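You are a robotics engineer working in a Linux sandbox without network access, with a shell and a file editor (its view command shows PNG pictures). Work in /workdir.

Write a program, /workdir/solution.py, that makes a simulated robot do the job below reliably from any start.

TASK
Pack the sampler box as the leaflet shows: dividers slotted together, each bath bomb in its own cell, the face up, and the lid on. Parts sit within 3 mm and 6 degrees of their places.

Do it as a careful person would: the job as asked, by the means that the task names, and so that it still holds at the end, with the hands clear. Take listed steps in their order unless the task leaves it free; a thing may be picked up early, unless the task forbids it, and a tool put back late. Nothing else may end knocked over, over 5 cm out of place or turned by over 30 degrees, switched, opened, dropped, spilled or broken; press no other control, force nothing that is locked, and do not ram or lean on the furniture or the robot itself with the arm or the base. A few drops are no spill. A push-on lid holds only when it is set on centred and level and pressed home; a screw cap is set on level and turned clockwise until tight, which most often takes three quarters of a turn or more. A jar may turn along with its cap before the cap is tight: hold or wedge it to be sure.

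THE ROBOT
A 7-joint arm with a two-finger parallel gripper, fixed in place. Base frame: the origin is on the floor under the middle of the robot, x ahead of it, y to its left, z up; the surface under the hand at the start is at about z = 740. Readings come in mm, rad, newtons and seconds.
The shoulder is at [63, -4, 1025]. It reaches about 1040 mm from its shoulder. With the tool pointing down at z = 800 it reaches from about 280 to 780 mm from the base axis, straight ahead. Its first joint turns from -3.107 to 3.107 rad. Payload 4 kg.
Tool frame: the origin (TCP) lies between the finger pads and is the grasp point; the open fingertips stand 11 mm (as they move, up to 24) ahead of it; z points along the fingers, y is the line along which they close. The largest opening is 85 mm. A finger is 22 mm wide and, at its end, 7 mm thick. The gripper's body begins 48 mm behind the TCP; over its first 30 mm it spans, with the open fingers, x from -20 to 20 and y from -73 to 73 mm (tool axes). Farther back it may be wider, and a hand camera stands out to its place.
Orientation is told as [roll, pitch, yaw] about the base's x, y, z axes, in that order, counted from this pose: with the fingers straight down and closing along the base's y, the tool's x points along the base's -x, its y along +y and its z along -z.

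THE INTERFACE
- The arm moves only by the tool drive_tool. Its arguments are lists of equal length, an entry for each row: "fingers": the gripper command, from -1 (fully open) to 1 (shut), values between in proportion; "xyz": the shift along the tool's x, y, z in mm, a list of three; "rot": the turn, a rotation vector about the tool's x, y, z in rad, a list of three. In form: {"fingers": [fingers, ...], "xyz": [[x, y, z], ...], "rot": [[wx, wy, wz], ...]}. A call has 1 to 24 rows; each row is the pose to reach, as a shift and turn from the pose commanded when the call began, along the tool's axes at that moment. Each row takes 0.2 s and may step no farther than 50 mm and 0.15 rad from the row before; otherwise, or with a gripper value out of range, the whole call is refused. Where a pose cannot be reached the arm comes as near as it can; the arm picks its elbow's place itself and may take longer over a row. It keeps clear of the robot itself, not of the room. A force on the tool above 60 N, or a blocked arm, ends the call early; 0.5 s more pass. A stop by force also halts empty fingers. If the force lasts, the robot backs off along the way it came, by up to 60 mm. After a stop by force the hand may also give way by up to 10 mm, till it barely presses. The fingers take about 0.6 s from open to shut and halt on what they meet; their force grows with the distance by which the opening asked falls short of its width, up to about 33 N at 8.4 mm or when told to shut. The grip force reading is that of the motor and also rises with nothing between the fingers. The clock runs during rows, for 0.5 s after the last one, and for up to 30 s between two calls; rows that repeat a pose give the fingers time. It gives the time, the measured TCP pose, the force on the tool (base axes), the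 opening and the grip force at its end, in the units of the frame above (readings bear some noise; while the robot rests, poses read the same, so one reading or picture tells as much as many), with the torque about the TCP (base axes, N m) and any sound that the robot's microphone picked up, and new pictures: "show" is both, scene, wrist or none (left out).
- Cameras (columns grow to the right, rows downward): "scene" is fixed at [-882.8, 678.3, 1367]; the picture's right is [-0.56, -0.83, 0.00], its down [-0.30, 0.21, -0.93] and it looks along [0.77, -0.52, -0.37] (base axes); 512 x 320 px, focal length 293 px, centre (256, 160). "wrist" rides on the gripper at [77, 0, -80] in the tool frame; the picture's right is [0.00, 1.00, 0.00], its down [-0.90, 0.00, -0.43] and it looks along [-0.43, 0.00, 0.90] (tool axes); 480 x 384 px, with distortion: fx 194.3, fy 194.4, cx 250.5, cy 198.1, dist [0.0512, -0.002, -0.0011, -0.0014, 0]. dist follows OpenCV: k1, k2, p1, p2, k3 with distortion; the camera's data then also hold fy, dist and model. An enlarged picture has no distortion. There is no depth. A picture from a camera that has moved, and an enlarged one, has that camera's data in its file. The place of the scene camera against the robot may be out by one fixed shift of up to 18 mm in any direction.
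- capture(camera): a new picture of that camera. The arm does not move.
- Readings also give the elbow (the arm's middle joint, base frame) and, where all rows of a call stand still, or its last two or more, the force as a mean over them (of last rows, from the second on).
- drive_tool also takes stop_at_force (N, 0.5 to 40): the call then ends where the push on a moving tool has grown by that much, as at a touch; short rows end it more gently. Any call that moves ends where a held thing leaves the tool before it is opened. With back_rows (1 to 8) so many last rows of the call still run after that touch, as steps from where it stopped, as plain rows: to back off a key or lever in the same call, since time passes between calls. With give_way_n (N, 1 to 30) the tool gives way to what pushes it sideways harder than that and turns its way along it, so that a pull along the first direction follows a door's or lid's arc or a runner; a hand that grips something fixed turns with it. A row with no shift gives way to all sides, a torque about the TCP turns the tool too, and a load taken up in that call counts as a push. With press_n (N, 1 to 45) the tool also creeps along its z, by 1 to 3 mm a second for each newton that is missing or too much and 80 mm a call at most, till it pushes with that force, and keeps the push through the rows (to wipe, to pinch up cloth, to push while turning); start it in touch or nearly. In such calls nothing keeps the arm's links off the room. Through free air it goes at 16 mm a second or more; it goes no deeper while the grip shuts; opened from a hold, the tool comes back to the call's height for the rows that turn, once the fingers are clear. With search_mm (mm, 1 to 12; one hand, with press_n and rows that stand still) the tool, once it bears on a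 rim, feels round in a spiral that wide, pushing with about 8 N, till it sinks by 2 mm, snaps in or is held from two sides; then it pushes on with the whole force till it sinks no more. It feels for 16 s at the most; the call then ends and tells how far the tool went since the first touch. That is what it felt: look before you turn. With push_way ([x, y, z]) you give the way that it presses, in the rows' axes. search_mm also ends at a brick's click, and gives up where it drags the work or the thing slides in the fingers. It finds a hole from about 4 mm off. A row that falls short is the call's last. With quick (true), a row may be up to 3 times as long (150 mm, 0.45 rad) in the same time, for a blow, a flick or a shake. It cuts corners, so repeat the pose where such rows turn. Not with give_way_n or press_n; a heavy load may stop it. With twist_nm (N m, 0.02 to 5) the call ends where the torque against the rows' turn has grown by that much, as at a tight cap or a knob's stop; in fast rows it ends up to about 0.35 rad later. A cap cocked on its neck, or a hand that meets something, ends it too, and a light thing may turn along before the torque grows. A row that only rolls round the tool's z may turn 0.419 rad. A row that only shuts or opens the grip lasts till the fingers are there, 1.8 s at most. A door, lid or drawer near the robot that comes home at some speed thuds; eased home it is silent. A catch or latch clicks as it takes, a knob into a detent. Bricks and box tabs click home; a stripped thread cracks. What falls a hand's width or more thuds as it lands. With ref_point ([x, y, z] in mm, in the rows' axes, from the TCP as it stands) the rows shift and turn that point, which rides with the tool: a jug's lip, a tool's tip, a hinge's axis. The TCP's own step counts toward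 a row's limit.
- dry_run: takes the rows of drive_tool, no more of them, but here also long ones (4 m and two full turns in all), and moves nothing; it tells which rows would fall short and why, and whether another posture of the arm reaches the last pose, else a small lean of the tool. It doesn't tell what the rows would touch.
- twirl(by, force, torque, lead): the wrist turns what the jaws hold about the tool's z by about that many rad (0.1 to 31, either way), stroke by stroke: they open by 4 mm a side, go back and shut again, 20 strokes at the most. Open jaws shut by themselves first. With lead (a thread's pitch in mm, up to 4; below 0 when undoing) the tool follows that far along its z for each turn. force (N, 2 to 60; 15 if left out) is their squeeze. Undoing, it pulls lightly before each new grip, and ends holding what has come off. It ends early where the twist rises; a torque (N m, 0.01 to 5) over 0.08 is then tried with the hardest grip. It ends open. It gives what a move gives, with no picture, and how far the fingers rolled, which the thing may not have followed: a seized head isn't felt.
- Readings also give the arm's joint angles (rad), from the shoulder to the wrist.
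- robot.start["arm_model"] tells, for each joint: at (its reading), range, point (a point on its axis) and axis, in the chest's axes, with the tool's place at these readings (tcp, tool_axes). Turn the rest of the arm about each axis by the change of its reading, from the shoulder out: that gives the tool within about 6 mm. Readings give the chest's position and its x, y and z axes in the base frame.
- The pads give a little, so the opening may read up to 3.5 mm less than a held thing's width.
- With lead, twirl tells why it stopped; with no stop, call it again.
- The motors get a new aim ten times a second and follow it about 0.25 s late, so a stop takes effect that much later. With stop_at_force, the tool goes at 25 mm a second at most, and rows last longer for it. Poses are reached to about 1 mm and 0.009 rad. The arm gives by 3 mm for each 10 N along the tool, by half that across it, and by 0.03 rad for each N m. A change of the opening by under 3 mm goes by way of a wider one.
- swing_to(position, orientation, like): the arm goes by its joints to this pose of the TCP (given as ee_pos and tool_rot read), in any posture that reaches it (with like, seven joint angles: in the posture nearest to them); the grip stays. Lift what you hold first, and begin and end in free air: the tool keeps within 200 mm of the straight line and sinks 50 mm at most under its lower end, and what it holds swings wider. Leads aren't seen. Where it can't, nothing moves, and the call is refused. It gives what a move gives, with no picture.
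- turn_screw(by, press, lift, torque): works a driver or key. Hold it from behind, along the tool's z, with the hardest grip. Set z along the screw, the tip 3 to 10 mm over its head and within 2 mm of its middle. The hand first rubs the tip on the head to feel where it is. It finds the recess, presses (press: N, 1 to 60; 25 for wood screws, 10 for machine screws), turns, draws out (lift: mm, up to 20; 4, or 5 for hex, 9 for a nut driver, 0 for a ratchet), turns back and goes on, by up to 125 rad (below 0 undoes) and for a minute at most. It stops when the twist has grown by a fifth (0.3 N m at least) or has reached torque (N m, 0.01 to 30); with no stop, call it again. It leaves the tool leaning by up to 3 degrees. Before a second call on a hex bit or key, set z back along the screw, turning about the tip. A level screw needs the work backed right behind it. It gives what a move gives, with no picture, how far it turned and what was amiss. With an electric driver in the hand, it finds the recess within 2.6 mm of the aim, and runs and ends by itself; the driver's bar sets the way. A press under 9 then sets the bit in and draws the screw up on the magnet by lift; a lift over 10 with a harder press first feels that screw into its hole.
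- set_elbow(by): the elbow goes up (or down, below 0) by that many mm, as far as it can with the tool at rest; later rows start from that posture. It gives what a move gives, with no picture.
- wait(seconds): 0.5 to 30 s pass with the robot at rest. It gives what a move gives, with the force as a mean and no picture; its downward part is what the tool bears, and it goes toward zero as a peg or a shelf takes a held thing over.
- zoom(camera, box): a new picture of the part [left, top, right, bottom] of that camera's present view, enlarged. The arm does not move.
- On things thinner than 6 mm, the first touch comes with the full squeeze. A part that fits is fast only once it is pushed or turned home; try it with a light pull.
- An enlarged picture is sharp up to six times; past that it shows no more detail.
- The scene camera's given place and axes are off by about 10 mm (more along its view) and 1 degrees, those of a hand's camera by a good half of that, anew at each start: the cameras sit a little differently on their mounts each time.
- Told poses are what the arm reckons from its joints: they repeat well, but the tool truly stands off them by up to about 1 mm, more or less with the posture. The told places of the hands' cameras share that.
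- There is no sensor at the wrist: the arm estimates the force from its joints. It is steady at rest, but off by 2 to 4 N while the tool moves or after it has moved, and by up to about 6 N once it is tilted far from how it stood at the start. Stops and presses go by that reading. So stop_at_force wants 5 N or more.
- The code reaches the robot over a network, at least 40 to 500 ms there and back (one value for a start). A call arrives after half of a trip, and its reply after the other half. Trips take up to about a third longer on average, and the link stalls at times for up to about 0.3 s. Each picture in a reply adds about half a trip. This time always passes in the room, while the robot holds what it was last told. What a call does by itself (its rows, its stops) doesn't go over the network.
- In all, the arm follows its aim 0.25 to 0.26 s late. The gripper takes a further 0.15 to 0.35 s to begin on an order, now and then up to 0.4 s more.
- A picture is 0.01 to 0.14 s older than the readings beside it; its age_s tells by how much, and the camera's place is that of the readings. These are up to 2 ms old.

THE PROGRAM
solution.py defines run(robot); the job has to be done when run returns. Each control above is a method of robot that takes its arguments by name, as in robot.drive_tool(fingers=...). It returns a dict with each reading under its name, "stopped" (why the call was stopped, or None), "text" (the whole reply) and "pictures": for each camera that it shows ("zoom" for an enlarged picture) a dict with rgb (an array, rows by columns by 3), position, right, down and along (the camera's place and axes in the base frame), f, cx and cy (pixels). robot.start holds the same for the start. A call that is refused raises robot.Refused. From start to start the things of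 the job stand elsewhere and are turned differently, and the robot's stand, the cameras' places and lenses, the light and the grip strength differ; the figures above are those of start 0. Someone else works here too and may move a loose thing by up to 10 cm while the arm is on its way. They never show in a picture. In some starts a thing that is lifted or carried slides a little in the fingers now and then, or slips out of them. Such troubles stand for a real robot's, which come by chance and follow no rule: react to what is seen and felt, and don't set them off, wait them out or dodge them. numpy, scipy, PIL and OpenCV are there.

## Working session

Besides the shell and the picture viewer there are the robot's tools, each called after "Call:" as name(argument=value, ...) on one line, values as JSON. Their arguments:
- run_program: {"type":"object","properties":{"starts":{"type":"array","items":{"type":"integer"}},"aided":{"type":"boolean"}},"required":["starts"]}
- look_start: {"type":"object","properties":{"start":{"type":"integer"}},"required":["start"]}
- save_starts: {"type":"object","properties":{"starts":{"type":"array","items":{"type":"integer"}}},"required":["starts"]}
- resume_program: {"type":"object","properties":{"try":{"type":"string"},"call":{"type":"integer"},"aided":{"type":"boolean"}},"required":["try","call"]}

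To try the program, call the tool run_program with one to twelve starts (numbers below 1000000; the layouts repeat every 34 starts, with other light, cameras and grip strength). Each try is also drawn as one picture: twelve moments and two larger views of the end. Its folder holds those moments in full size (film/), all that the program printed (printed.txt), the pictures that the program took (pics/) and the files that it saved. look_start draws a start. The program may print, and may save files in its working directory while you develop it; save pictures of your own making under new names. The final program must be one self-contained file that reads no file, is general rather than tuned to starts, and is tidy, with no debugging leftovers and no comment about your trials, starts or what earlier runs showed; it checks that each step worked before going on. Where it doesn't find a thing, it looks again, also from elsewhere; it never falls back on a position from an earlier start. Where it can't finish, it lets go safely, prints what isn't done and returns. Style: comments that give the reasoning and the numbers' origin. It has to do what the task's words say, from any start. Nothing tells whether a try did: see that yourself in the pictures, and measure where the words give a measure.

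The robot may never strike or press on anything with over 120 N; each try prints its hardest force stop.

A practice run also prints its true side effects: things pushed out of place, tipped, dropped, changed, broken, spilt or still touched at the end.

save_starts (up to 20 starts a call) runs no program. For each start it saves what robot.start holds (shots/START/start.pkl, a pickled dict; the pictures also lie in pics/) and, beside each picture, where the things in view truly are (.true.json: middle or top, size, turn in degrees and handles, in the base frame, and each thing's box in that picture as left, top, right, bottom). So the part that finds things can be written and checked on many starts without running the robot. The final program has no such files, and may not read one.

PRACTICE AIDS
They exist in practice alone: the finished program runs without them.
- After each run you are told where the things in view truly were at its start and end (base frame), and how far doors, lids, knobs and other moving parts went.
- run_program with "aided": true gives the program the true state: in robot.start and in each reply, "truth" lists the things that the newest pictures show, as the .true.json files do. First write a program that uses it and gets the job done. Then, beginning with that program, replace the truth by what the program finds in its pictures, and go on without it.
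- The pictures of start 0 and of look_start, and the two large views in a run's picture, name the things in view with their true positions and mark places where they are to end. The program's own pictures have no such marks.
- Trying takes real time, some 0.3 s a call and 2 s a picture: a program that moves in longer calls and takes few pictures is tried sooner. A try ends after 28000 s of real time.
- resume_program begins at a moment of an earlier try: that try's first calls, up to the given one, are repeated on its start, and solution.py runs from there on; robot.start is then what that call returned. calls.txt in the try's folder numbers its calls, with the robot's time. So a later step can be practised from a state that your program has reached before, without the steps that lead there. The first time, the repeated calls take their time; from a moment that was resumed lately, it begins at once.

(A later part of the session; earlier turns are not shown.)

```bash
cd /workdir; wc -l src/*.py; tail -5 /tmp/mc.txt; cat src/c_arm.py
```

```text
  399 src/a_shapes.py
  262 src/b_vision.py
  275 src/c_arm.py
  276 src/d_job.py
  525 src/e_pack.py
 1737 total
30 bomb [585. 905.] dist 1047 leaf [-395.  200.] ['blue bath bomb']
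30 bomb [586. 894.] dist 1037 leaf [-387.  193.] ['blue bath bomb']
30 bomb [577. 914.] dist 1050 leaf [-406.  201.] ['blue bath bomb']
29 box [683. 344.] dist 712 leaf [  35. -208.] ['teal divider']
29 box [643. 378.] dist 695 leaf [ -18. -210.] ['teal divider']


# ---------------------------------------------------------------- the arm

def told_pose(reply):
    pose = frame(reply['ee_pos'])
    pose[:3, :3] = Rotation.from_euler('xyz', reply['tool_rot']).as_matrix() * [-1, 1, -1]
    return pose


class Arm:
    """Straight moves, the grip and the wrist camera; and which poses the arm can take."""

    def __init__(self, robot, eyes):
        self.robot, self.eyes = robot, eyes
        self.reply = start = robot.start
        self.asked = 85.0      # the opening last asked for
        self.carrying = False  # whether something should be in the fingers
        self.lens = start['pictures']['wrist']
        self.seat = inv(self.pose) @ camera_pose(self.lens)
        chest = frame(start['chest position'])
        chest[:3, :3] = np.transpose(start['chest axes'])
        model = start['arm_model']
        joints = apply(chest, np.array(model['point'] + [model['tcp']]))
        self.shoulder = np.r_[joints[0, :2], joints[1, 2]]
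        self.upper, self.fore, self.hand = norm(np.diff(joints[[1, 3, 5, 7]], axis=0), axis=1)

    @property
    def pose(self):
        return told_pose(self.reply)

    @property
    def gap(self):
        return self.reply['finger_gap']

    @property
    def slipped(self):
        return 'left the tool' in (self.reply.get('stopped') or '')

    @property
    def holding(self):
        """Whether something keeps the fingers from closing as asked."""
        return self.gap > self.asked + 1.5 and not self.slipped

    @property
    def wound_up(self):
        """Whether joints 1 and 3 have turned far against each other, or the wrist has flipped."""
        return abs(self.reply['joint angles'][2]) > 1.0 or self.reply['joint angles'][5] < 0

    def azimuth(self, place):
        return np.arctan2(place[..., 1] - self.shoulder[1], place[..., 0] - self.shoulder[0])

    def posture(self, poses):
        """With the elbow up: the margin to the arm's limits (mm or so), and the forearm's spheres."""
        along = poses[:, :3, 2]
        wrist = poses[:, :3, 3] - self.hand * along
        span = norm(wrist - self.shoulder, axis=1, keepdims=True)
        way = (wrist - self.shoulder) / span
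        foot = (self.upper ** 2 - self.fore ** 2 + span ** 2) / (2 * span)
        rise = np.sqrt(np.maximum(self.upper ** 2 - foot ** 2, 0))
        elbow = self.shoulder + foot * way + rise * unit(UP - way * way[:, 2:])
        forearm = unit(wrist - elbow)
        bend = np.arccos(np.clip((forearm * along).sum(1), -1, 1))
        hinge = np.cross(forearm, along)
        twist = np.arctan2((hinge * poses[:, :3, 0]).sum(1), -(hinge * poses[:, :3, 1]).sum(1))
        ahead = ((elbow - self.shoulder) * unit(way * [1, 1, 0])).sum(1)
        # Keep off the stretched and the folded elbow, the plumb upper arm, the straight wrist and the
        # last two joints' stops (2.04 and 3.05 rad); the factors make the angles comparable with mm.
        margin = np.min([self.upper + self.fore - 7 - span[:, 0], span[:, 0] - 290, ahead - 40,
                         200 * (bend - 0.25), 200 * (1.9 - bend), 40 * (2.9 - abs(twist))], 0)
        return margin, wrist[:, None] + np.array([0, 0.3, 0.6, 1])[:, None] * (elbow - wrist)[:, None]

    def line(self, a, b, step, turn):
        """Poses from a (left out) to b.  The heading never passes the last joint's stop."""
        rows = []
        for pose in (a, b):
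            angles = Rotation.from_matrix(pose[:3, :3] * [1, -1, -1]).as_euler('ZYX') * [1, -1, 1]
            ahead = self.azimuth(pose[:3, 3])
            angles[0] = ahead + wrap(angles[0] - ahead)
            rows.append(np.r_[pose[:3, 3], angles])
        change = rows[1] - rows[0]
        count = int(max(norm(change[:3]) / step, abs(change[3:]).sum() / turn)) + 1
        return hand_poses(np.linspace(rows[0], rows[1], count + 1)[1:])

    def drive(self, steps, **options):
        """One call of drive_tool; the steps are poses in the tool's present frame."""
        self.reply = self.robot.drive_tool(
            fingers=[1 - self.asked / 42.5] * len(steps), xyz=steps[:, :3, 3].tolist(),
            rot=Rotation.from_matrix(steps[:, :3, :3]).as_rotvec().tolist(), **options)

    def move(self, *goals, step=40.0, touch=None):
        """Goes straight from goal to goal.  With touch (N), tells whether it met something."""
        corners = [self.pose, *goals]
        path = np.vstack([self.line(a, b, step, 0.13) for a, b in zip(corners, corners[1:])])
        path = np.vstack([path, path[-1:]])  # one row more, for the arm to settle
        for first in range(0, len(path), 24):
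            part = path[first:first + 24]
            # Counting from the measured pose takes out the arm's standing error as well.
            self.drive(inv(self.pose) @ part, **({'stop_at_force': touch} if touch else {}))
            if self.carrying and not self.holding:
                self.carrying = False
                raise Mishap('it slipped out of the fingers')
            if self.slipped:  # the robot tells late of a loss that the opening has shown already
                return self.move(*goals, step=step, touch=touch)
            if touch and (self.reply['stopped'] or self.short_of(part[-1])):
                return True
            if self.reply['stopped']:
                raise Bump('the hand was stopped: ' + self.reply['stopped'])
            rest = self.line(self.pose, part[-1], 3, 0.02)
            if self.short_of(part[-1]) and len(rest) < 12 and norm(self.reply['force']) < 10:
                # Rows count from the commanded pose, which a touch leaves beyond the measured one.
                self.drive(inv(self.pose) @ rest)
            if self.short_of(part[-1]):
                raise Short('the arm fell short of a pose')
        return False

    def short_of(self, goal):
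        distance, angle = apart(self.pose, goal)
        return distance > 6 or angle > 0.05

    def drag(self, goal):
        """A short move in touch with something.  The joints' friction swallows up to 2 mm: that is asked for anew."""
        for _ in range(3):
            path = self.line(self.pose, goal, 1.5, 0.05)
            self.drive(inv(self.pose) @ np.vstack([path, path[-1:], path[-1:]]))
            goal = shifted(goal, (self.pose[2, 3] - goal[2, 3]) * UP)  # without pressing ever harder
            distance, angle = apart(self.pose, goal)
            if self.reply['stopped'] or distance < 0.7 and angle < 0.015:
                break

    def step(self, *shifts):
        """Short shifts in the base's axes, counted from the commanded pose, which a push leaves unchanged."""
        self.drive(inv(self.pose) @ np.array([shifted(self.pose, shift) for shift in (*shifts, shifts[-1])]))

    def grip(self, opening):
        self.asked, self.carrying = float(np.clip(opening, 0, 85)), False
        self.drive(np.tile(np.eye(4), (4, 1, 1)))

    def swing(self, goal):
        """Goes by the joints into the plain elbow-up posture; for high, free air only."""
        angles = Rotation.from_matrix(goal[:3, :3] * [-1, 1, -1]).as_euler('xyz')
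        like = [float(self.azimuth(goal[:3, 3])), 0.2, 0, 1.4, 0, 1.1, 0]
        self.reply = self.robot.swing_to(position=goal[:3, 3].tolist(), orientation=angles.tolist(), like=like)

    def raise_elbow(self):
        """The elbow drifts sideways over many moves; posture() counts on its being up."""
        if abs(self.reply['joint angles'][2]) > 0.4:
            self.reply = self.robot.set_elbow(by=200)

    def look(self, points=None):
        """A wrist picture: the whole view, or enlarged to the part that holds the points."""
        if points is None:
            data = self.robot.capture(camera='wrist')['pictures']['wrist']
        else:
            pixels = to_pixels(self.lens, apply(inv(self.pose @ self.seat @ self.eyes.mount), points))
            size = np.array(self.lens['rgb'].shape[1::-1])
            half = size / 2 * np.clip(((np.ptp(pixels, axis=0) + 8) / size).max(), 0.2, 0.95)
            middle = np.clip((pixels.min(0) + pixels.max(0)) / 2, half, size - half)
            box = np.r_[middle - half, middle + half].round().astype(int).tolist()
            data = self.robot.zoom(camera='wrist', box=box)['pictures']['zoom']
        return Picture(self.eyes, data, self.pose, self.gap)


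# ---------------------------------------------------------------- planning

FOREARM = 55.0  # radius of the forearm and wrist, with some to spare
TRAVEL = 62.0   # lowest point of hand and load on the way: clear of the rim (46) and the bow (47)


class Space:
    """The room that the hand, at one opening and with its load, has among the things."""

    def __init__(self, arm, table, things, gap, load=None):
        self.arm, self.table = arm, table
        self.solids = [solid for thing in things for solid in thing.solids()]
        self.balls = hand_balls(gap)
        if load:
            balls = load.kind.balls
            self.balls = np.vstack([self.balls, np.c_[apply(load.pose, balls[:, :3]), balls[:, 3]]])

    def centres(self, poses):
        return self.balls[:, :3] @ poses[:, :3, :3].transpose(0, 2, 1) + poses[:, None, :3, 3]

    def gaps(self, poses):
        """For each pose: the margin to the arm's limits, then each sphere's distance from the nearest thing."""
        margin, forearm = self.arm.posture(poses)
        centres = np.concatenate([self.centres(poses), forearm], 1)
        nearest = centres[..., 2] - self.table
        for pose, half, rounding in self.solids:
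            out = abs((centres - pose[:3, 3]) @ pose[:3, :3]) - half
            inside = np.minimum(out.max(-1), 0)
            nearest = np.minimum(nearest, norm(np.maximum(out, 0), axis=-1) + inside - rounding)
        return np.c_[margin, nearest - np.r_[self.balls[:, 3], [FOREARM] * 4]]

    def cost(self, poses, shifts):
        """Grows as things come near the poses or their shifted copies; infinite at a touch."""
        gaps = np.min([self.gaps(shifted(poses, shift)) for shift in (0, *shifts)], 0)
        # The camera on the far side leaves the last joint the most freedom.
        twist = wrap(yaw_of(poses) - self.arm.azimuth(poses[:, :3, 3]))
        near = np.exp(-np.maximum(gaps, 0) / 5)
        return np.where(gaps.min(1) < -1, np.inf, 3 * near[:, 0] + 0.3 * near.sum(1) + 0.3 * twist ** 2)

    def raised(self, poses):
        lowest = (self.centres(poses)[..., 2] - self.balls[:, 3]).min(1)
        return shifted(poses, np.maximum(self.table + TRAVEL - lowest, 0)[:, None] * UP)

    def free(self, a, b):
        """Whether the line keeps 8 mm off everything, or as much as its ends do."""
        gaps = self.gaps(np.vstack([a[None], self.arm.line(a, b, 12, 0.08)]))
        wanted = np.minimum(np.r_[0, [8] * (gaps.shape[1] - 1)], min(gaps[0].min(), gaps[-1].min()) - 1)
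        return bool((gaps >= wanted).all())

    def route(self, a, b):
        """Corner poses that lead from a to b: up, across and down, or else by way of others."""
        high = self.raised(np.array([a, b]))
        if self.free(a, high[0]) and self.free(*high) and self.free(high[1], b):
            return [*high, b]
        random = np.random.default_rng(0)
        # Around the straight line, and around the way by a plain pose, where every joint is at ease.
        ahead = self.arm.azimuth(a[:3, 3] + b[:3, 3] - self.arm.shoulder)
        plain = hand_poses([*apply(upright(self.arm.shoulder, ahead), np.array([440, 0, -60])), ahead, 0.2, 0])[0]
        between = np.vstack([self.arm.line(p, q, 5, 0.02) for p, q in ((a, b), (a, plain), (plain, b))])
        vias = between[random.integers(len(between), size=360)]
        spread = random.uniform(0.2, 1, (len(vias), 1))
        vias = shifted(vias, spread * random.normal([0, 0, 50], [130, 130, 90], (len(vias), 3)))
        vias[:, :3, :3] = vias[:, :3, :3] @ Rotation.from_rotvec(
            spread * random.normal(0, 0.2, (len(vias), 3))).as_matrix()
        vias = self.raised(np.vstack([high, plain[None], vias]))
        vias = vias[self.gaps(vias).min(1) > 8]
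        first = [via for via in vias if self.free(a, via)]
        last = [via for via in vias if self.free(via, b)]

        def length(pair):
            return sum(np.dot(apart(p, q), [1, 200]) for p, q in zip((a, *pair), (*pair, b)))

        for pair in sorted(((p, q) for p in first for q in last), key=length)[:1500]:
            if self.free(*pair):
                return [*pair, b]
        raise Mishap('no free way was found for the hand')


def grips(its_kind, lean, hold=None):
    """Hand poses in a part's own frame, one for each heading."""
    poses = hand_poses(grid([0], [0], [0], its_kind.headings, lean[:1], lean[1:]))
    height, short = hold or its_kind.hold
    if not short:  # a leaning fingertip, 22 wide, dips its corner toward what is below
        height += 0.8 * 11 * abs(np.sin(lean[0]))
    return shifted(poses, height * UP - (short + tip_ahead(its_kind.width)) * poses[:, :3, 2])


def misfit(its_kind, turns):
    """The cost of a part's going in with these turns about its axis."""
    cost = np.where(abs(wrap(turns, its_kind.symmetry)) < 0.01, 0, its_kind.skew)
    # After half a turn the face still matches the box, but not the order of the leaflet's rows.
    return cost + 6 * (its_kind is FACE) * (abs(wrap(turns)) > 0.01)


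def into_cell(hands, cell, gap, rises, spare):
    """For each hand pose (box frame) and rise: the shift that fits the fingers into a cell, and their play.

    spare: how far the fingers may sink below a pose and still fit.
    """
    points = finger_edges(gap) @ hands[:, :3, :3].transpose(0, 2, 1) + hands[:, None, :3, 3]
    heights = points[:, None, :, 2] + rises[:, None] - spare
    room = np.empty((2, len(hands), len(rises), 2))
    for axis in (0, 1):
        for k, side in enumerate((-1, 1)):
            face, top = ((WALL, RIM) if cell[axis] == side
                         else ((side * cell[axis] + 0.5) * CELL - 1.5, FLOOR + DIVIDER))
            out = np.where(heights < top, side * points[:, None, :, axis], face - 20)
            room[k, :, :, axis] = face - out.max(2)
    play = room.sum(0)
    margin = np.minimum(play / 2, 0.6)
    shift = np.clip(0, margin - room[0], room[1] - margin)
    return np.dstack([shift, np.broadcast_to(rises, play.shape[:2])]), play.min(2)
```

```bash
cd /workdir; cat src/e_pack.py
```

```text
class Packer(Scout):
    """Moves the parts.  A spot is a part as it is to lie, posed in the box."""

    def __init__(self, robot):
        super().__init__(robot)
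        self.troubles = (Mishap, robot.Refused)
        self.vacated = []    # parts as they stood when they were taken: places known to bear them
        self.held_gap = 0.0  # the opening when the held part was last measured
        self.tries, self.detours, self.nudges = Counter(), Counter(), Counter()  # by spot
        self.errors = {}     # by spot, as last seen; 1 is what is allowed

    # ------------------------------------------------------------ choosing a grip

    def rate_takes(self, thing, hands):
        """Hand poses for taking a part, fitted into its cell if it lies in one, and their costs."""
        its_kind, cell = thing.kind, self.cell_of(thing.pose)
        if its_kind.drops is None or cell is None:
            space = self.space(its_kind.opening, thing)
            return hands, space.cost(hands, (-35 * hands[:, :3, 2], its_kind.lift * UP))
        # Fingers that come down beside their aim shove the bath bomb over, or take it off centre.
        shifts, play = into_cell(inv(self.box.pose) @ hands, cell, its_kind.width + 2.8, np.arange(0, 2.1, 0.5), 0)
        shifts = shifts @ self.box.pose[:3, :3].T
        aside = abs(shifts @ hands[:, :3, :3])
        cost = np.where((play > -0.3) & (aside[..., :2] < 7).all(2), aside @ [0.3, 1, 2], np.inf)
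        hands = shifted(hands, shifts[np.arange(len(hands)), cost.argmin(1)])
        return hands, cost.min(1) + self.space(its_kind.width, thing).cost(hands, (25 * UP, 50 * UP))

    def rate_puts(self, spot, hands, without=None):
        """Hand poses for putting a part in its spot, fitted into its cell if it has one, and their costs."""
        its_kind, extra = spot.kind, 0
        release = max(its_kind.release, self.arm.gap) if self.held else its_kind.release
        if its_kind.drops is not None:
            cell = np.round(spot.place[:2] / CELL)
            shifts, play = into_cell(inv(self.box.pose) @ hands, cell, release, its_kind.drops, 1.2)
            # The scatter of a landing grows with the fall; a shift is an error from the outset.
            cost = (0.6 * (shifts[..., 2] - its_kind.drops[0]) + 2 * (shifts[..., :2] ** 2).sum(2)
                    + np.where(play > 0.5, 4 / np.maximum(play, 0.5), np.inf))
            hands = shifted(hands, shifts[np.arange(len(hands)), cost.argmin(1)] @ self.box.pose[:3, :3].T)
            extra = cost.min(1)
        return hands, extra + self.space(release, without).cost(hands, (25 * UP, 50 * UP))

    def as_taken(self, thing):
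        """The pose from which the hand brings a part upright.

        It undoes a roll by 62 degrees at a time, the angle between a ball's resting
        places, and only where it has room to lean: not in a cell.
        """
        if not thing.roll.any() or self.cell_of(thing.pose) is not None:
            return thing.pose
        return thing.pose @ rolling(unit(thing.roll) * min(norm(thing.roll), rad(62)))

    def plan(self, thing, spot, picture=None):
        """The best grip on a part: the hand's pose (None if there is none), and whether it serves at the spot."""
        its_kind, best = thing.kind, (np.inf, None, False)
        turning = misfit(its_kind, its_kind.headings - its_kind.headings[:, None])
        may_rest = its_kind in ROUND.values() and not thing.handy and self.resting_places(its_kind)
        for lean in sorted(its_kind.leans, key=norm):
            if 6 * norm(lean) > best[0]:
                break
            hands = grips(its_kind, lean)
            takes, cost = self.rate_takes(thing, self.as_taken(thing) @ hands)
            cost += 6 * np.maximum(norm(lean), np.arccos(-takes[:, 2, 2].clip(-1, 1)))
            if picture and its_kind is FACE:
                cost += self.clutter(picture, takes)
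            if thing.roll.any():
                direct = np.full(len(hands), np.inf)
                detour = self.space(its_kind.opening, thing).cost(thing.pose @ hands, [35 * UP]).min()
            else:
                direct = (self.rate_puts(spot, self.box.pose @ spot.pose @ hands, thing)[1] + turning).min(1)
                detour = DETOUR if may_rest else np.inf
            cost += np.minimum(direct, detour)
            if cost.min() < best[0]:
                best = cost.min(), takes[cost.argmin()], direct[cost.argmin()] < detour
        return best[1:]

    def clutter(self, picture, takes):
        """Cost of edges under the fingertips: the face is held below the height of a pan's rim."""
        feet = grid([-11, -5, 0, 5, 11], [25, 28, 31, 34, 37], [tip_ahead(FACE.width)])
        feet = np.array([[apply(take, feet * [1, side, 1]) for side in (1, -1)] for take in takes])
        light = np.nan_to_num(picture.read('light', feet), nan=1.0)
        return 15 * np.ptp(light, axis=2).max(1)

    def hands_at(self, pose):
        """The hand's poses with the held part at a pose, turned every way; and what each turn costs."""
        turns = self.held.kind.headings
        hands = np.array([pose @ upright((0, 0, 0), turn) @ inv(self.held.pose) for turn in turns])
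        return hands, misfit(self.held.kind, turns)

    def aim(self, spot):
        """The best pose of the hand for letting the held part go at its spot."""
        hands, turning = self.hands_at(self.box.pose @ spot.pose)
        hands, cost = self.rate_puts(spot, hands)
        if np.min(cost + turning) == np.inf:
            raise NoRoom('as it is held, the hand finds no room at its place')
        return hands[np.argmin(cost + turning)]

    def resting_places(self, its_kind):
        """Where such a part can be set down: where one like it stood, and nothing stands now."""
        return [old for old in self.vacated if old.kind.hold == its_kind.hold
                and all(norm(old.place - thing.place) > 30 for thing in self.loose)]

    # ------------------------------------------------------------ taking a part

    def examine(self, thing, spot):
        """Measures a loose part from near by; gives the picture, or None if the part is not there."""
        its_kind, thing.roll = thing.kind, np.zeros(3)
        thing.score = 0  # till it is seen anew, others of its kind come first
        self.go_and_see(thing.place + 18 * UP, 170 + 0.5 * abs(its_kind.hull).max(), self.plan(thing, spot)[0])
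        picture = self.arm.look(thing.bounds(22))
        if thing in self.notice([picture], its_kind, thing.place, 24, 2):
            thing.pose, share = fit([picture], its_kind, thing.pose, standing(its_kind))
            if share > 0.5:
                self.find_turn(thing, spot, picture, doubtful=self.tries[spot] > 1)
                return picture
        self.loose.remove(thing)
        self.search(its_kind, thing.place)
        return None

    def find_turn(self, thing, spot, picture, doubtful=False):
        """Adds what a bath bomb's outline does not tell: how it is turned."""
        if thing.kind is FACE:
            pose = turn_face(picture, thing.pose)
            if pose is None:
                raise Mishap('its face does not show')
            thing.pose = pose
        elif thing.kind in ROUND.values():
            thing.pose = upright(thing.place, yaw_of(self.box.pose))  # so that grips line up with the cells
            if self.detours[spot] < 6:
                self.find_roll(thing, doubtful)

    def find(self, spot):
        """A loose part for a spot, and a near picture of it."""
        for surveyed in (False, True):
            for _ in range(4):
                things = [thing for thing in self.loose if thing.kind is spot.kind]
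                if not things:
                    break
                thing = min(things, key=self.trouble)
                picture = self.examine(thing, spot)
                if picture:
                    return thing, picture
            if not surveyed:
                self.look_all_over()
        raise Mishap('it was not found')

    def pick(self, thing, spot, picture):
        """Takes a part and lifts it; tells whether the grip serves at the spot."""
        arm, its_kind = self.arm, thing.kind
        take, direct = self.plan(thing, spot, picture)
        if take is None:
            thing.score = 0  # another of its kind, if there is one, is tried next
            raise NoRoom('the hand finds no room for it')
        in_box = self.cell_of(thing.pose) is not None
        in_cell = in_box and its_kind.drops is not None
        back = UP if in_cell else -take[:3, 2]
        opening = arm.asked = its_kind.width + 2.8 if in_cell else its_kind.opening
        self.travel(shifted(take, 35 * back))
        # A last look: it shows that the part is still there, and its height by parallax.
        second = arm.look(thing.bounds(10))
        pose, share = fit([picture, second], thing.shape, thing.pose, standing(its_kind), (4, 2.5, 1.5, 1.5))
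        if share < (0.55 if its_kind in ROUND.values() and self.tries[spot] == 1 else 0.3):
            raise Mishap('it does not lie as it was seen')
        if not in_cell:
            # For a surer hold, a ball is taken lower on each new try, and by its middle if it is not bound for a cell.
            lower = 0.7 * min(self.tries[spot] - 1, 2) * (its_kind in ROUND.values()) if direct else 4
            take = pose @ inv(thing.pose) @ take @ frame(lower * UP)
        thing.pose = pose
        arm.move(shifted(take, 25 * back), take, step=5, touch=TOUCH)
        if apart(arm.pose, take)[0] > 2.5:
            raise Bump('the fingers met something on the way to it')
        arm.grip(its_kind.squeeze)
        for _ in range(3):
            if its_kind not in ROUND.values() or in_cell or not arm.holding or arm.gap > its_kind.width - 1:
                break
            # Held where it is this narrow, it is squeezed out of the fingers.  The hand
            # rides up on it meanwhile, which accounts for a third of the narrowness.
            lower = min(0.67 * (its_kind.width - arm.gap) / TAPER, 2.5)
            arm.grip(opening)
            arm.step(lower * take[:3, 2])
            arm.grip(its_kind.squeeze)
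        if not arm.holding or abs(arm.gap - its_kind.width) > 6:
            arm.grip(opening)
            raise Mishap('the fingers missed it')
        self.loose.remove(thing)
        self.vacated += [] if in_box else [thing]
        self.held, self.held_gap = Thing(its_kind, inv(arm.pose) @ self.as_taken(thing)), arm.gap
        self.held.pose[1, 3] -= apply(self.held.pose, its_kind.hold[0] * UP)[1]  # the fingers centre it
        self.way_back, take, arm.carrying = None, arm.pose, True
        arm.move(shifted(take, (its_kind.entry if in_box else its_kind.lift) * UP), step=8)
        if its_kind in ROUND.values() and not in_box and arm.gap < min(self.held_gap, its_kind.width) - 2:
            # It would not stay in the fingers for the whole way.
            arm.move(shifted(take, (self.held_gap - arm.gap) / TAPER * UP), step=4, touch=TOUCH)
            self.let_go(thing.pose, opening)
            raise Mishap('it slid in the fingers')
        return direct

    def measure_held(self, picture):
        """Finds how the part sits in the fingers: it may have slid along the pads."""
        held, hand = self.held, self.arm.pose
        if held.kind in ROUND.values():
            # The camera looks at it aslant and mixes up x and z.  The opening does not.
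            held.pose[2, 3] += (self.held_gap - self.arm.gap) / TAPER
            self.held_gap = self.arm.gap
        pose, share = fit([picture], held.kind, hand @ held.pose, held.kind.play, axes=hand[:3, :3])
        if share < 0.3:
            raise Mishap('it is not seen in the fingers')
        held.pose = inv(hand) @ pose

    # ------------------------------------------------------------ putting it down

    def let_go(self, pose, *openings):
        """Opens the fingers and lifts them off; gives the part, which is taken to come to rest at the pose."""
        thing, self.held = Thing(self.held.kind, pose), None
        self.loose.append(thing)
        for opening in openings:
            self.arm.grip(opening)
        self.arm.move(shifted(self.arm.pose, 35 * UP), step=8)
        return thing

    def set_aside(self):
        """Sets the held part down where the hand can come at it upright."""
        its_kind, options = self.held.kind, []
        space = self.space(its_kind.opening)
        for old in self.resting_places(its_kind):
            hands, turning = self.hands_at(old.pose)
            again = space.cost(old.pose @ grips(its_kind, np.zeros(2)), [35 * UP]).min()
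            # Where a ball had rolled to, it may have leant on something.
            cost = space.cost(hands, [35 * UP]) + turning + min(again, 100) + 5 * old.roll.any()
            options.append((cost.min(), hands[cost.argmin()]))
        cost, goal = min(options, key=lambda option: option[0], default=(np.inf, None))
        if cost == np.inf:
            raise Mishap('no place was found to set it down')
        self.travel(shifted(goal, (its_kind.lift + 10) * UP))
        self.arm.move(shifted(goal, (1.5 if its_kind in ROUND.values() else -1) * UP), step=4, touch=TOUCH)
        if self.arm.pose[2, 3] - goal[2, 3] > 6:
            raise Bump('something is in the way where it was to be set down')
        self.let_go(goal @ self.held.pose, its_kind.opening).handy = True

    def level(self):
        """A divider that met something has pivoted in the fingers: stands it across a corner of the rim."""
        corners = [self.hands_at(self.box.pose @ upright((0, 0, 0), turn) @ upright((40, 40, RIM), -np.pi / 4))[0]
                   for turn in every(90)]
        hands = np.vstack(corners)
        goal = hands[self.space(self.arm.gap).cost(hands, [25 * UP]).argmin()]
        self.travel(shifted(goal, 25 * UP))
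        self.arm.move(shifted(goal, -8 * UP), step=2, touch=2.5 * TOUCH)
        self.held.pose = inv(shifted(goal, (self.arm.pose[2, 3] - goal[2, 3]) * UP)) @ goal @ self.held.pose
        self.arm.move(self.way_back, step=8)

    def put(self, spot):
        """Brings the held part to its spot and lets it go; gives it."""
        arm, its_kind = self.arm, spot.kind
        # A teal divider is measured over the box's middle, where its end is clear of the teal guides.
        aside = self.box.pose[:3, :3] @ (spot.place * [0, -1, 0]) * (its_kind is TEAL)
        self.travel(shifted(self.aim(spot), aside + (its_kind.entry + 16) * UP))
        picture = arm.look()
        self.measure_held(picture)
        if its_kind is not LID and not self.measure_box(picture):
            self.look_in_box()
            raise Mishap('the box had been moved')
        goal = self.aim(spot)
        path = [shifted(goal, height * UP) for height in (its_kind.entry, 7.5)]
        if its_kind in ROUND.values():
            # The fingers' spines pass the rim with 1.5 more to spare.
            inward = self.box.pose[:3, :3] @ (spot.place * [-1.5, -1.5, 0] / CELL)
            path = [shifted(pose, inward) for pose in path] + path[1:]
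        if apart(arm.pose, goal)[1] > 0.2:  # as it now sits in the fingers, another heading is better
            self.travel(path[0])
        arm.move(path[0], step=10)
        self.way_back = path[0]
        # What rests on something is pushed 3 further, which the arm's give turns into 10 N at most.
        arm.move(*path[1:], shifted(goal, (-3 if its_kind.drops is None else 0) * UP), step=3, touch=TOUCH)
        if arm.pose[2, 3] - goal[2, 3] > 4:
            raise Mishap('it does not go in')
        if its_kind is LID and not arm.move(shifted(goal, -14 * UP), step=1.5, touch=1.5 * TOUCH):
            raise Mishap('the box was not felt under it')
        # Open wide enough to drop a ball, the fingers may jam in its cell and would lift the box.
        openings = (arm.gap + 4, arm.gap + 0.8) if its_kind in ROUND.values() else (its_kind.release,)
        return self.let_go(self.box.pose @ spot.pose, *openings)

    def press(self, spot):
        """Presses a divider home with shut fingers; tells how high it stands above its place."""
        arm = self.arm
        goal = arm.pose
        top = apply(self.box.pose @ spot.pose, DIVIDER * UP)
        goal[:3, 3] = top - tip_ahead(0) * goal[:3, 2] + 11 * abs(goal[2, 0]) * UP
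        arm.grip(0)
        arm.move(shifted(goal, 6 * UP), shifted(goal, -4 * UP), step=2, touch=TOUCH)
        height = arm.pose[2, 3] - goal[2, 3]
        arm.move(shifted(arm.pose, 20 * UP), step=10)
        return height

    def plan_nudge(self, thing, way):
        """The opening, and the hand's pose on top of a bath bomb, for dragging it that way in its cell."""
        its_kind, cell, options = thing.kind, self.cell_of(thing.pose), []
        height, radius = its_kind.dome
        for opening in its_kind.spreads:
            hold = height, np.sqrt(radius ** 2 - opening ** 2 / 4)
            hands = thing.pose @ np.vstack([grips(its_kind, lean, hold) for lean in its_kind.leans if norm(lean) < 0.5])
            # The rear fingertip pushes best about 32 degrees down from the top.
            angle = np.arcsin(opening / 2 / radius) + hands[:, :3, 2] @ unit(way)
            # Across the line between the fingertips a ball only rocks, so that line has to point the way.
            cost = (8 * abs(angle - rad(32)) + 2 * abs(hands[:, :3, 0] @ way)
                    + 8 * np.arccos(-hands[:, 2, 2].clip(-1, 1)))
            for ends in (shifted(hands, way), hands):
                shifts, play = into_cell(inv(self.box.pose) @ ends, cell, opening, np.zeros(1), 3)
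                cost += np.where(play[:, 0] > 0, 2 * norm(shifts[:, 0], axis=1), np.inf)
            starts = shifted(hands, shifts[:, 0] @ self.box.pose[:3, :3].T)
            cost += self.space(opening, thing).cost(starts, [25 * UP])
            options.append((cost.min(), opening, hands[cost.argmin()], starts[cost.argmin()]))
        cost, opening, hand, start = min(options, key=lambda option: option[0])
        if cost == np.inf:
            raise NoRoom('the hand finds no room to nudge it')
        return opening, hand, start

    def nudge(self, thing, spot, slack):
        """Sets both fingertips on top of a bath bomb in its cell, and drags it toward its place.

        slack: how much further than it the hand is to shift and turn.  Gives the hand's shift and turn.
        """
        arm, place = self.arm, self.box.pose @ spot.pose
        way = (place[:3, 3] - thing.place) * [1, 1, 0]
        way = unit(way) * min(norm(way) + min(slack[0], 1.5 * norm(way)), 6)  # a cell has no room for more
        turn = wrap(yaw_of(place) - yaw_of(thing.pose), np.pi) * (spot.kind is FACE)
        turn = np.clip(turn + np.clip(turn, -slack[1], slack[1]), -0.45, 0.45)
        arm.asked, hand, start = self.plan_nudge(thing, way)
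        self.travel(shifted(start, 25 * UP))
        arm.move(shifted(start, 5 * UP), shifted(start, -6 * UP), step=2, touch=6)
        arm.step(-spot.kind.bite * UP)
        goal = upright(thing.place + way, yaw_of(thing.pose) + turn) @ inv(thing.pose) @ hand
        goal[2, 3] = arm.pose[2, 3]
        arm.drag(goal)
        arm.step(4 * UP, 10 * UP, 25 * UP)
        return way, turn

    def box_astray(self):
        """The way back for a box that was moved from its first place, or stands at the edge of reach; or None."""
        out = (self.home - self.arm.shoulder) * [1, 1, 0]
        way = (self.home - self.box.place) * [1, 1, 0] - 20 * unit(out) * (norm(out) > 660)
        return way if norm(way) > 10 else None

    def slide_box(self, way):
        """Pinches the top 8 mm of a wall like a divider, above the contents, and slides the box."""
        arm = self.arm
        wall = upright((0, WALL + 1.5, RIM - 8 - TEAL.hold[0]))
        hands = np.vstack([self.box.pose @ upright((0, 0, 0), turn) @ wall @ grips(TEAL, np.zeros(2))
                           for turn in every(90)])
        cost = self.space(TEAL.release).cost(hands, [25 * UP]) + self.space(TEAL.release).cost(
            shifted(hands, way + 25 * UP), [])
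        if cost.min() == np.inf:
            raise Mishap('the hand finds no room at the box')
        arm.asked, take = TEAL.release, hands[cost.argmin()]
        self.travel(shifted(take, 25 * UP))
        if arm.move(take, step=3, touch=TOUCH):
            raise Mishap('the fingers met something on the way to the wall')
        arm.grip(0)
        self.way_back = None
        if arm.holding:
            arm.move(shifted(take, way), step=4, touch=2 * TOUCH)
            self.box.pose = shifted(self.box.pose, (arm.pose - take)[:3, 3] * [1, 1, 0])
        arm.grip(TEAL.release)
        arm.move(shifted(arm.pose, 25 * UP), step=8)
        self.look_in_box()

    # ------------------------------------------------------------ checking and trying again

    def locate(self, spot):
        """From where the hand is: the pose of the part at a spot (None if it is not there), and the picture."""
        its_kind, place = spot.kind, self.box.pose @ spot.pose
        doubt = (LOOSE if its_kind is LID else (5, 5, 0.3, FIXED, FIXED, FIXED) if its_kind.drops is not None
                 else (0.5, 5, 1.5, FIXED, FIXED, 0.05))
        picture = self.arm.look(Thing(its_kind, place).bounds(12))
        pose, share = fit([picture], its_kind, place, doubt, (8, 6, 4, 2.5, 1.5))
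        return pose if share > 0.4 else None, picture

    def error(self, spot, pose):
        """How far a part is off its spot, as a share of the 3 mm and 6 degrees that are allowed."""
        off = inv(self.box.pose @ spot.pose) @ pose
        if spot.kind is LID:
            # Level and this low, it can only be around the box, which it may have shoved a little.
            return 0 if abs(off[2, 3]) < 3 and tilt_of(off) < rad(2.5) and norm(off[:2, 3]) < 10 else np.inf
        return max(norm(off[:2, 3]) / 3, abs(wrap(yaw_of(off), np.pi)) / rad(6))

    def check(self, thing, spot):
        """Books a part as packed once it is seen to lie well; a bath bomb is nudged till it does."""
        slack, way, turn = (0.5, rad(3)), None, 0
        for nudges in range(NUDGES + 1):
            if spot.kind is LID:
                self.go_and_see(self.box.place + 50 * UP, 230)
            else:
                self.look_in_box()
            pose, picture = self.locate(spot)
            if pose is None:
                raise Mishap('it is not in its place')
            before, thing.pose = thing.pose, pose
            self.find_turn(thing, spot, picture)
            if thing.roll.any():
                raise Mishap('it has rolled over')
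            if nudges:
                # It rocks or slips before it follows.  By as much as it fell behind, the hand goes further.
                slack = np.clip([(before[:3, 3] + way - thing.place) @ unit(way),
                                 wrap(yaw_of(before) + turn - yaw_of(thing.pose)) * np.sign(turn)], 0, [3, rad(7)])
            # The pictures are good to 0.15 of what is allowed.  The more nudges fail, the less is asked.
            self.errors[spot] = self.error(spot, thing.pose)
            if self.errors[spot] < (0.85 if spot.kind.drops is None else 0.6 + 0.03 * self.nudges[spot]):
                self.loose.remove(thing)
                self.packed.append(spot)
                return
            if spot.kind.drops is None or nudges == NUDGES:
                raise Mishap('it lies off its place')
            self.nudges[spot] += 1
            way, turn = self.nudge(thing, spot, slack)

    def look_over_contents(self):
        """Before the lid hides them: tells whether the bath bombs still lie well, and books the others as loose."""
        self.look_in_box()
        count = len(self.packed)
        for spot in [spot for spot in self.packed if spot.kind.drops is not None]:
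            pose, picture = self.locate(spot)
            if pose is not None and spot.kind is FACE:
                pose = turn_face(picture, pose)
            if pose is None or self.error(spot, pose) > max(0.8, self.errors[spot] + 0.15):
                self.packed.remove(spot)
                self.loose.append(Thing(spot.kind, self.box.pose @ spot.pose))
                self.tries[spot] = 0
        return len(self.packed) == count

    def pack(self, spot):
        """One try at one part."""
        self.tries[spot] += 1
        if spot.kind is LID and self.tries[spot] <= 3 and not self.held and not self.look_over_contents():
            return
        while not self.held:
            thing, picture = self.find(spot)
            in_its_cell = (spot.kind.drops is not None and not thing.roll.any()
                           and apart(thing.pose, self.box.pose @ spot.pose)[0] < 12)
            if in_its_cell and self.tries[spot] % 3:  # every third try takes it out instead
                return self.check(thing, spot)
            if not self.pick(thing, spot, picture):
                self.detours[spot] += 1
                self.set_aside()
        thing = self.put(spot)
        if spot.kind in (TEAL, GOLD) and self.press(spot) > 2.5:
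            raise Mishap('it stands too high')
        self.check(thing, spot)

    def recover(self, trouble, tries):
        """Gets the hand clear after a mishap, and finds out anew what may have been wrong."""
        arm, lost = self.arm, None
        if self.held and not arm.holding:
            lost, self.held, arm.carrying = Thing(self.held.kind, arm.pose @ self.held.pose), None, False
        if self.way_back is not None:
            arm.move(self.way_back, step=10)
        if lost:
            self.search(lost.kind, lost.place)
        elif isinstance(trouble, NoRoom) and self.box_astray() is not None:
            if self.held:
                self.set_aside()
            self.look_in_box()
            if self.box_astray() is not None:
                self.slide_box(self.box_astray())
        elif self.held and self.held.kind in (TEAL, GOLD):
            self.level()
        elif self.held and (self.held.kind is LID or tries % 2 == 0):
            self.set_aside()
            self.look_in_box()
        elif not self.held and self.tries and (isinstance(trouble, Bump) or tries % 3 == 0):
            self.look_all_over()

    def attempt(self, name, action, *arguments):
        """Does something till it works; tells whether it did."""
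        for tries in range(1, TRIES + 1):
            try:
                action(*arguments)
                return True
            except self.troubles as trouble:
                print(f'{name}: {trouble}')
                try:
                    self.recover(trouble, tries)
                except self.troubles as further:
                    print(f'{name}: {further}')
        return False

    def next_spot(self):
        """Of the first step that is not done, the part that is the least trouble to get."""
        def trouble(spot):
            return min((self.trouble(thing) for thing in self.loose if thing.kind is spot.kind), default=1e4)

        for step in STEPS:
            spots = [spot for spot in step if spot not in self.packed]
            if spots:
                return min(spots, key=trouble)
        return None

    def lay_down(self):
        """Lowers the held part till something bears it, and lets it go."""
        arm = self.arm
        arm.move(shifted(arm.pose, (self.table - arm.pose[2, 3]) * UP), step=5, touch=TOUCH)
        self.let_go(arm.pose @ self.held.pose, self.held.kind.release)

    def finish(self):
        while self.next_spot():
            spot = self.next_spot()
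            if not self.attempt(spot.kind.name, self.pack, spot):
                break
        for put_down in (self.set_aside, self.lay_down):
            try:
                if self.held:
                    put_down()
            except self.troubles as trouble:
                print(f'letting go: {trouble}')
        missing = [spot.kind.name for step in STEPS for spot in step if spot not in self.packed]
        missing += [f'{spot.kind.name} (lies off its place)' for spot in self.packed if self.errors[spot] > 1]
        missing += [f'{spot.kind.name} (may lie on its side)' for spot in self.packed if self.detours[spot] >= 6]
        print('Not done: ' + ', '.join(missing) if missing else 'The box is packed.')


def run(robot):
    packer = Packer(robot)
    if packer.attempt('getting the bearings', packer.get_bearings):
        packer.finish()
    else:
        print('Not done: nothing is packed.')
```

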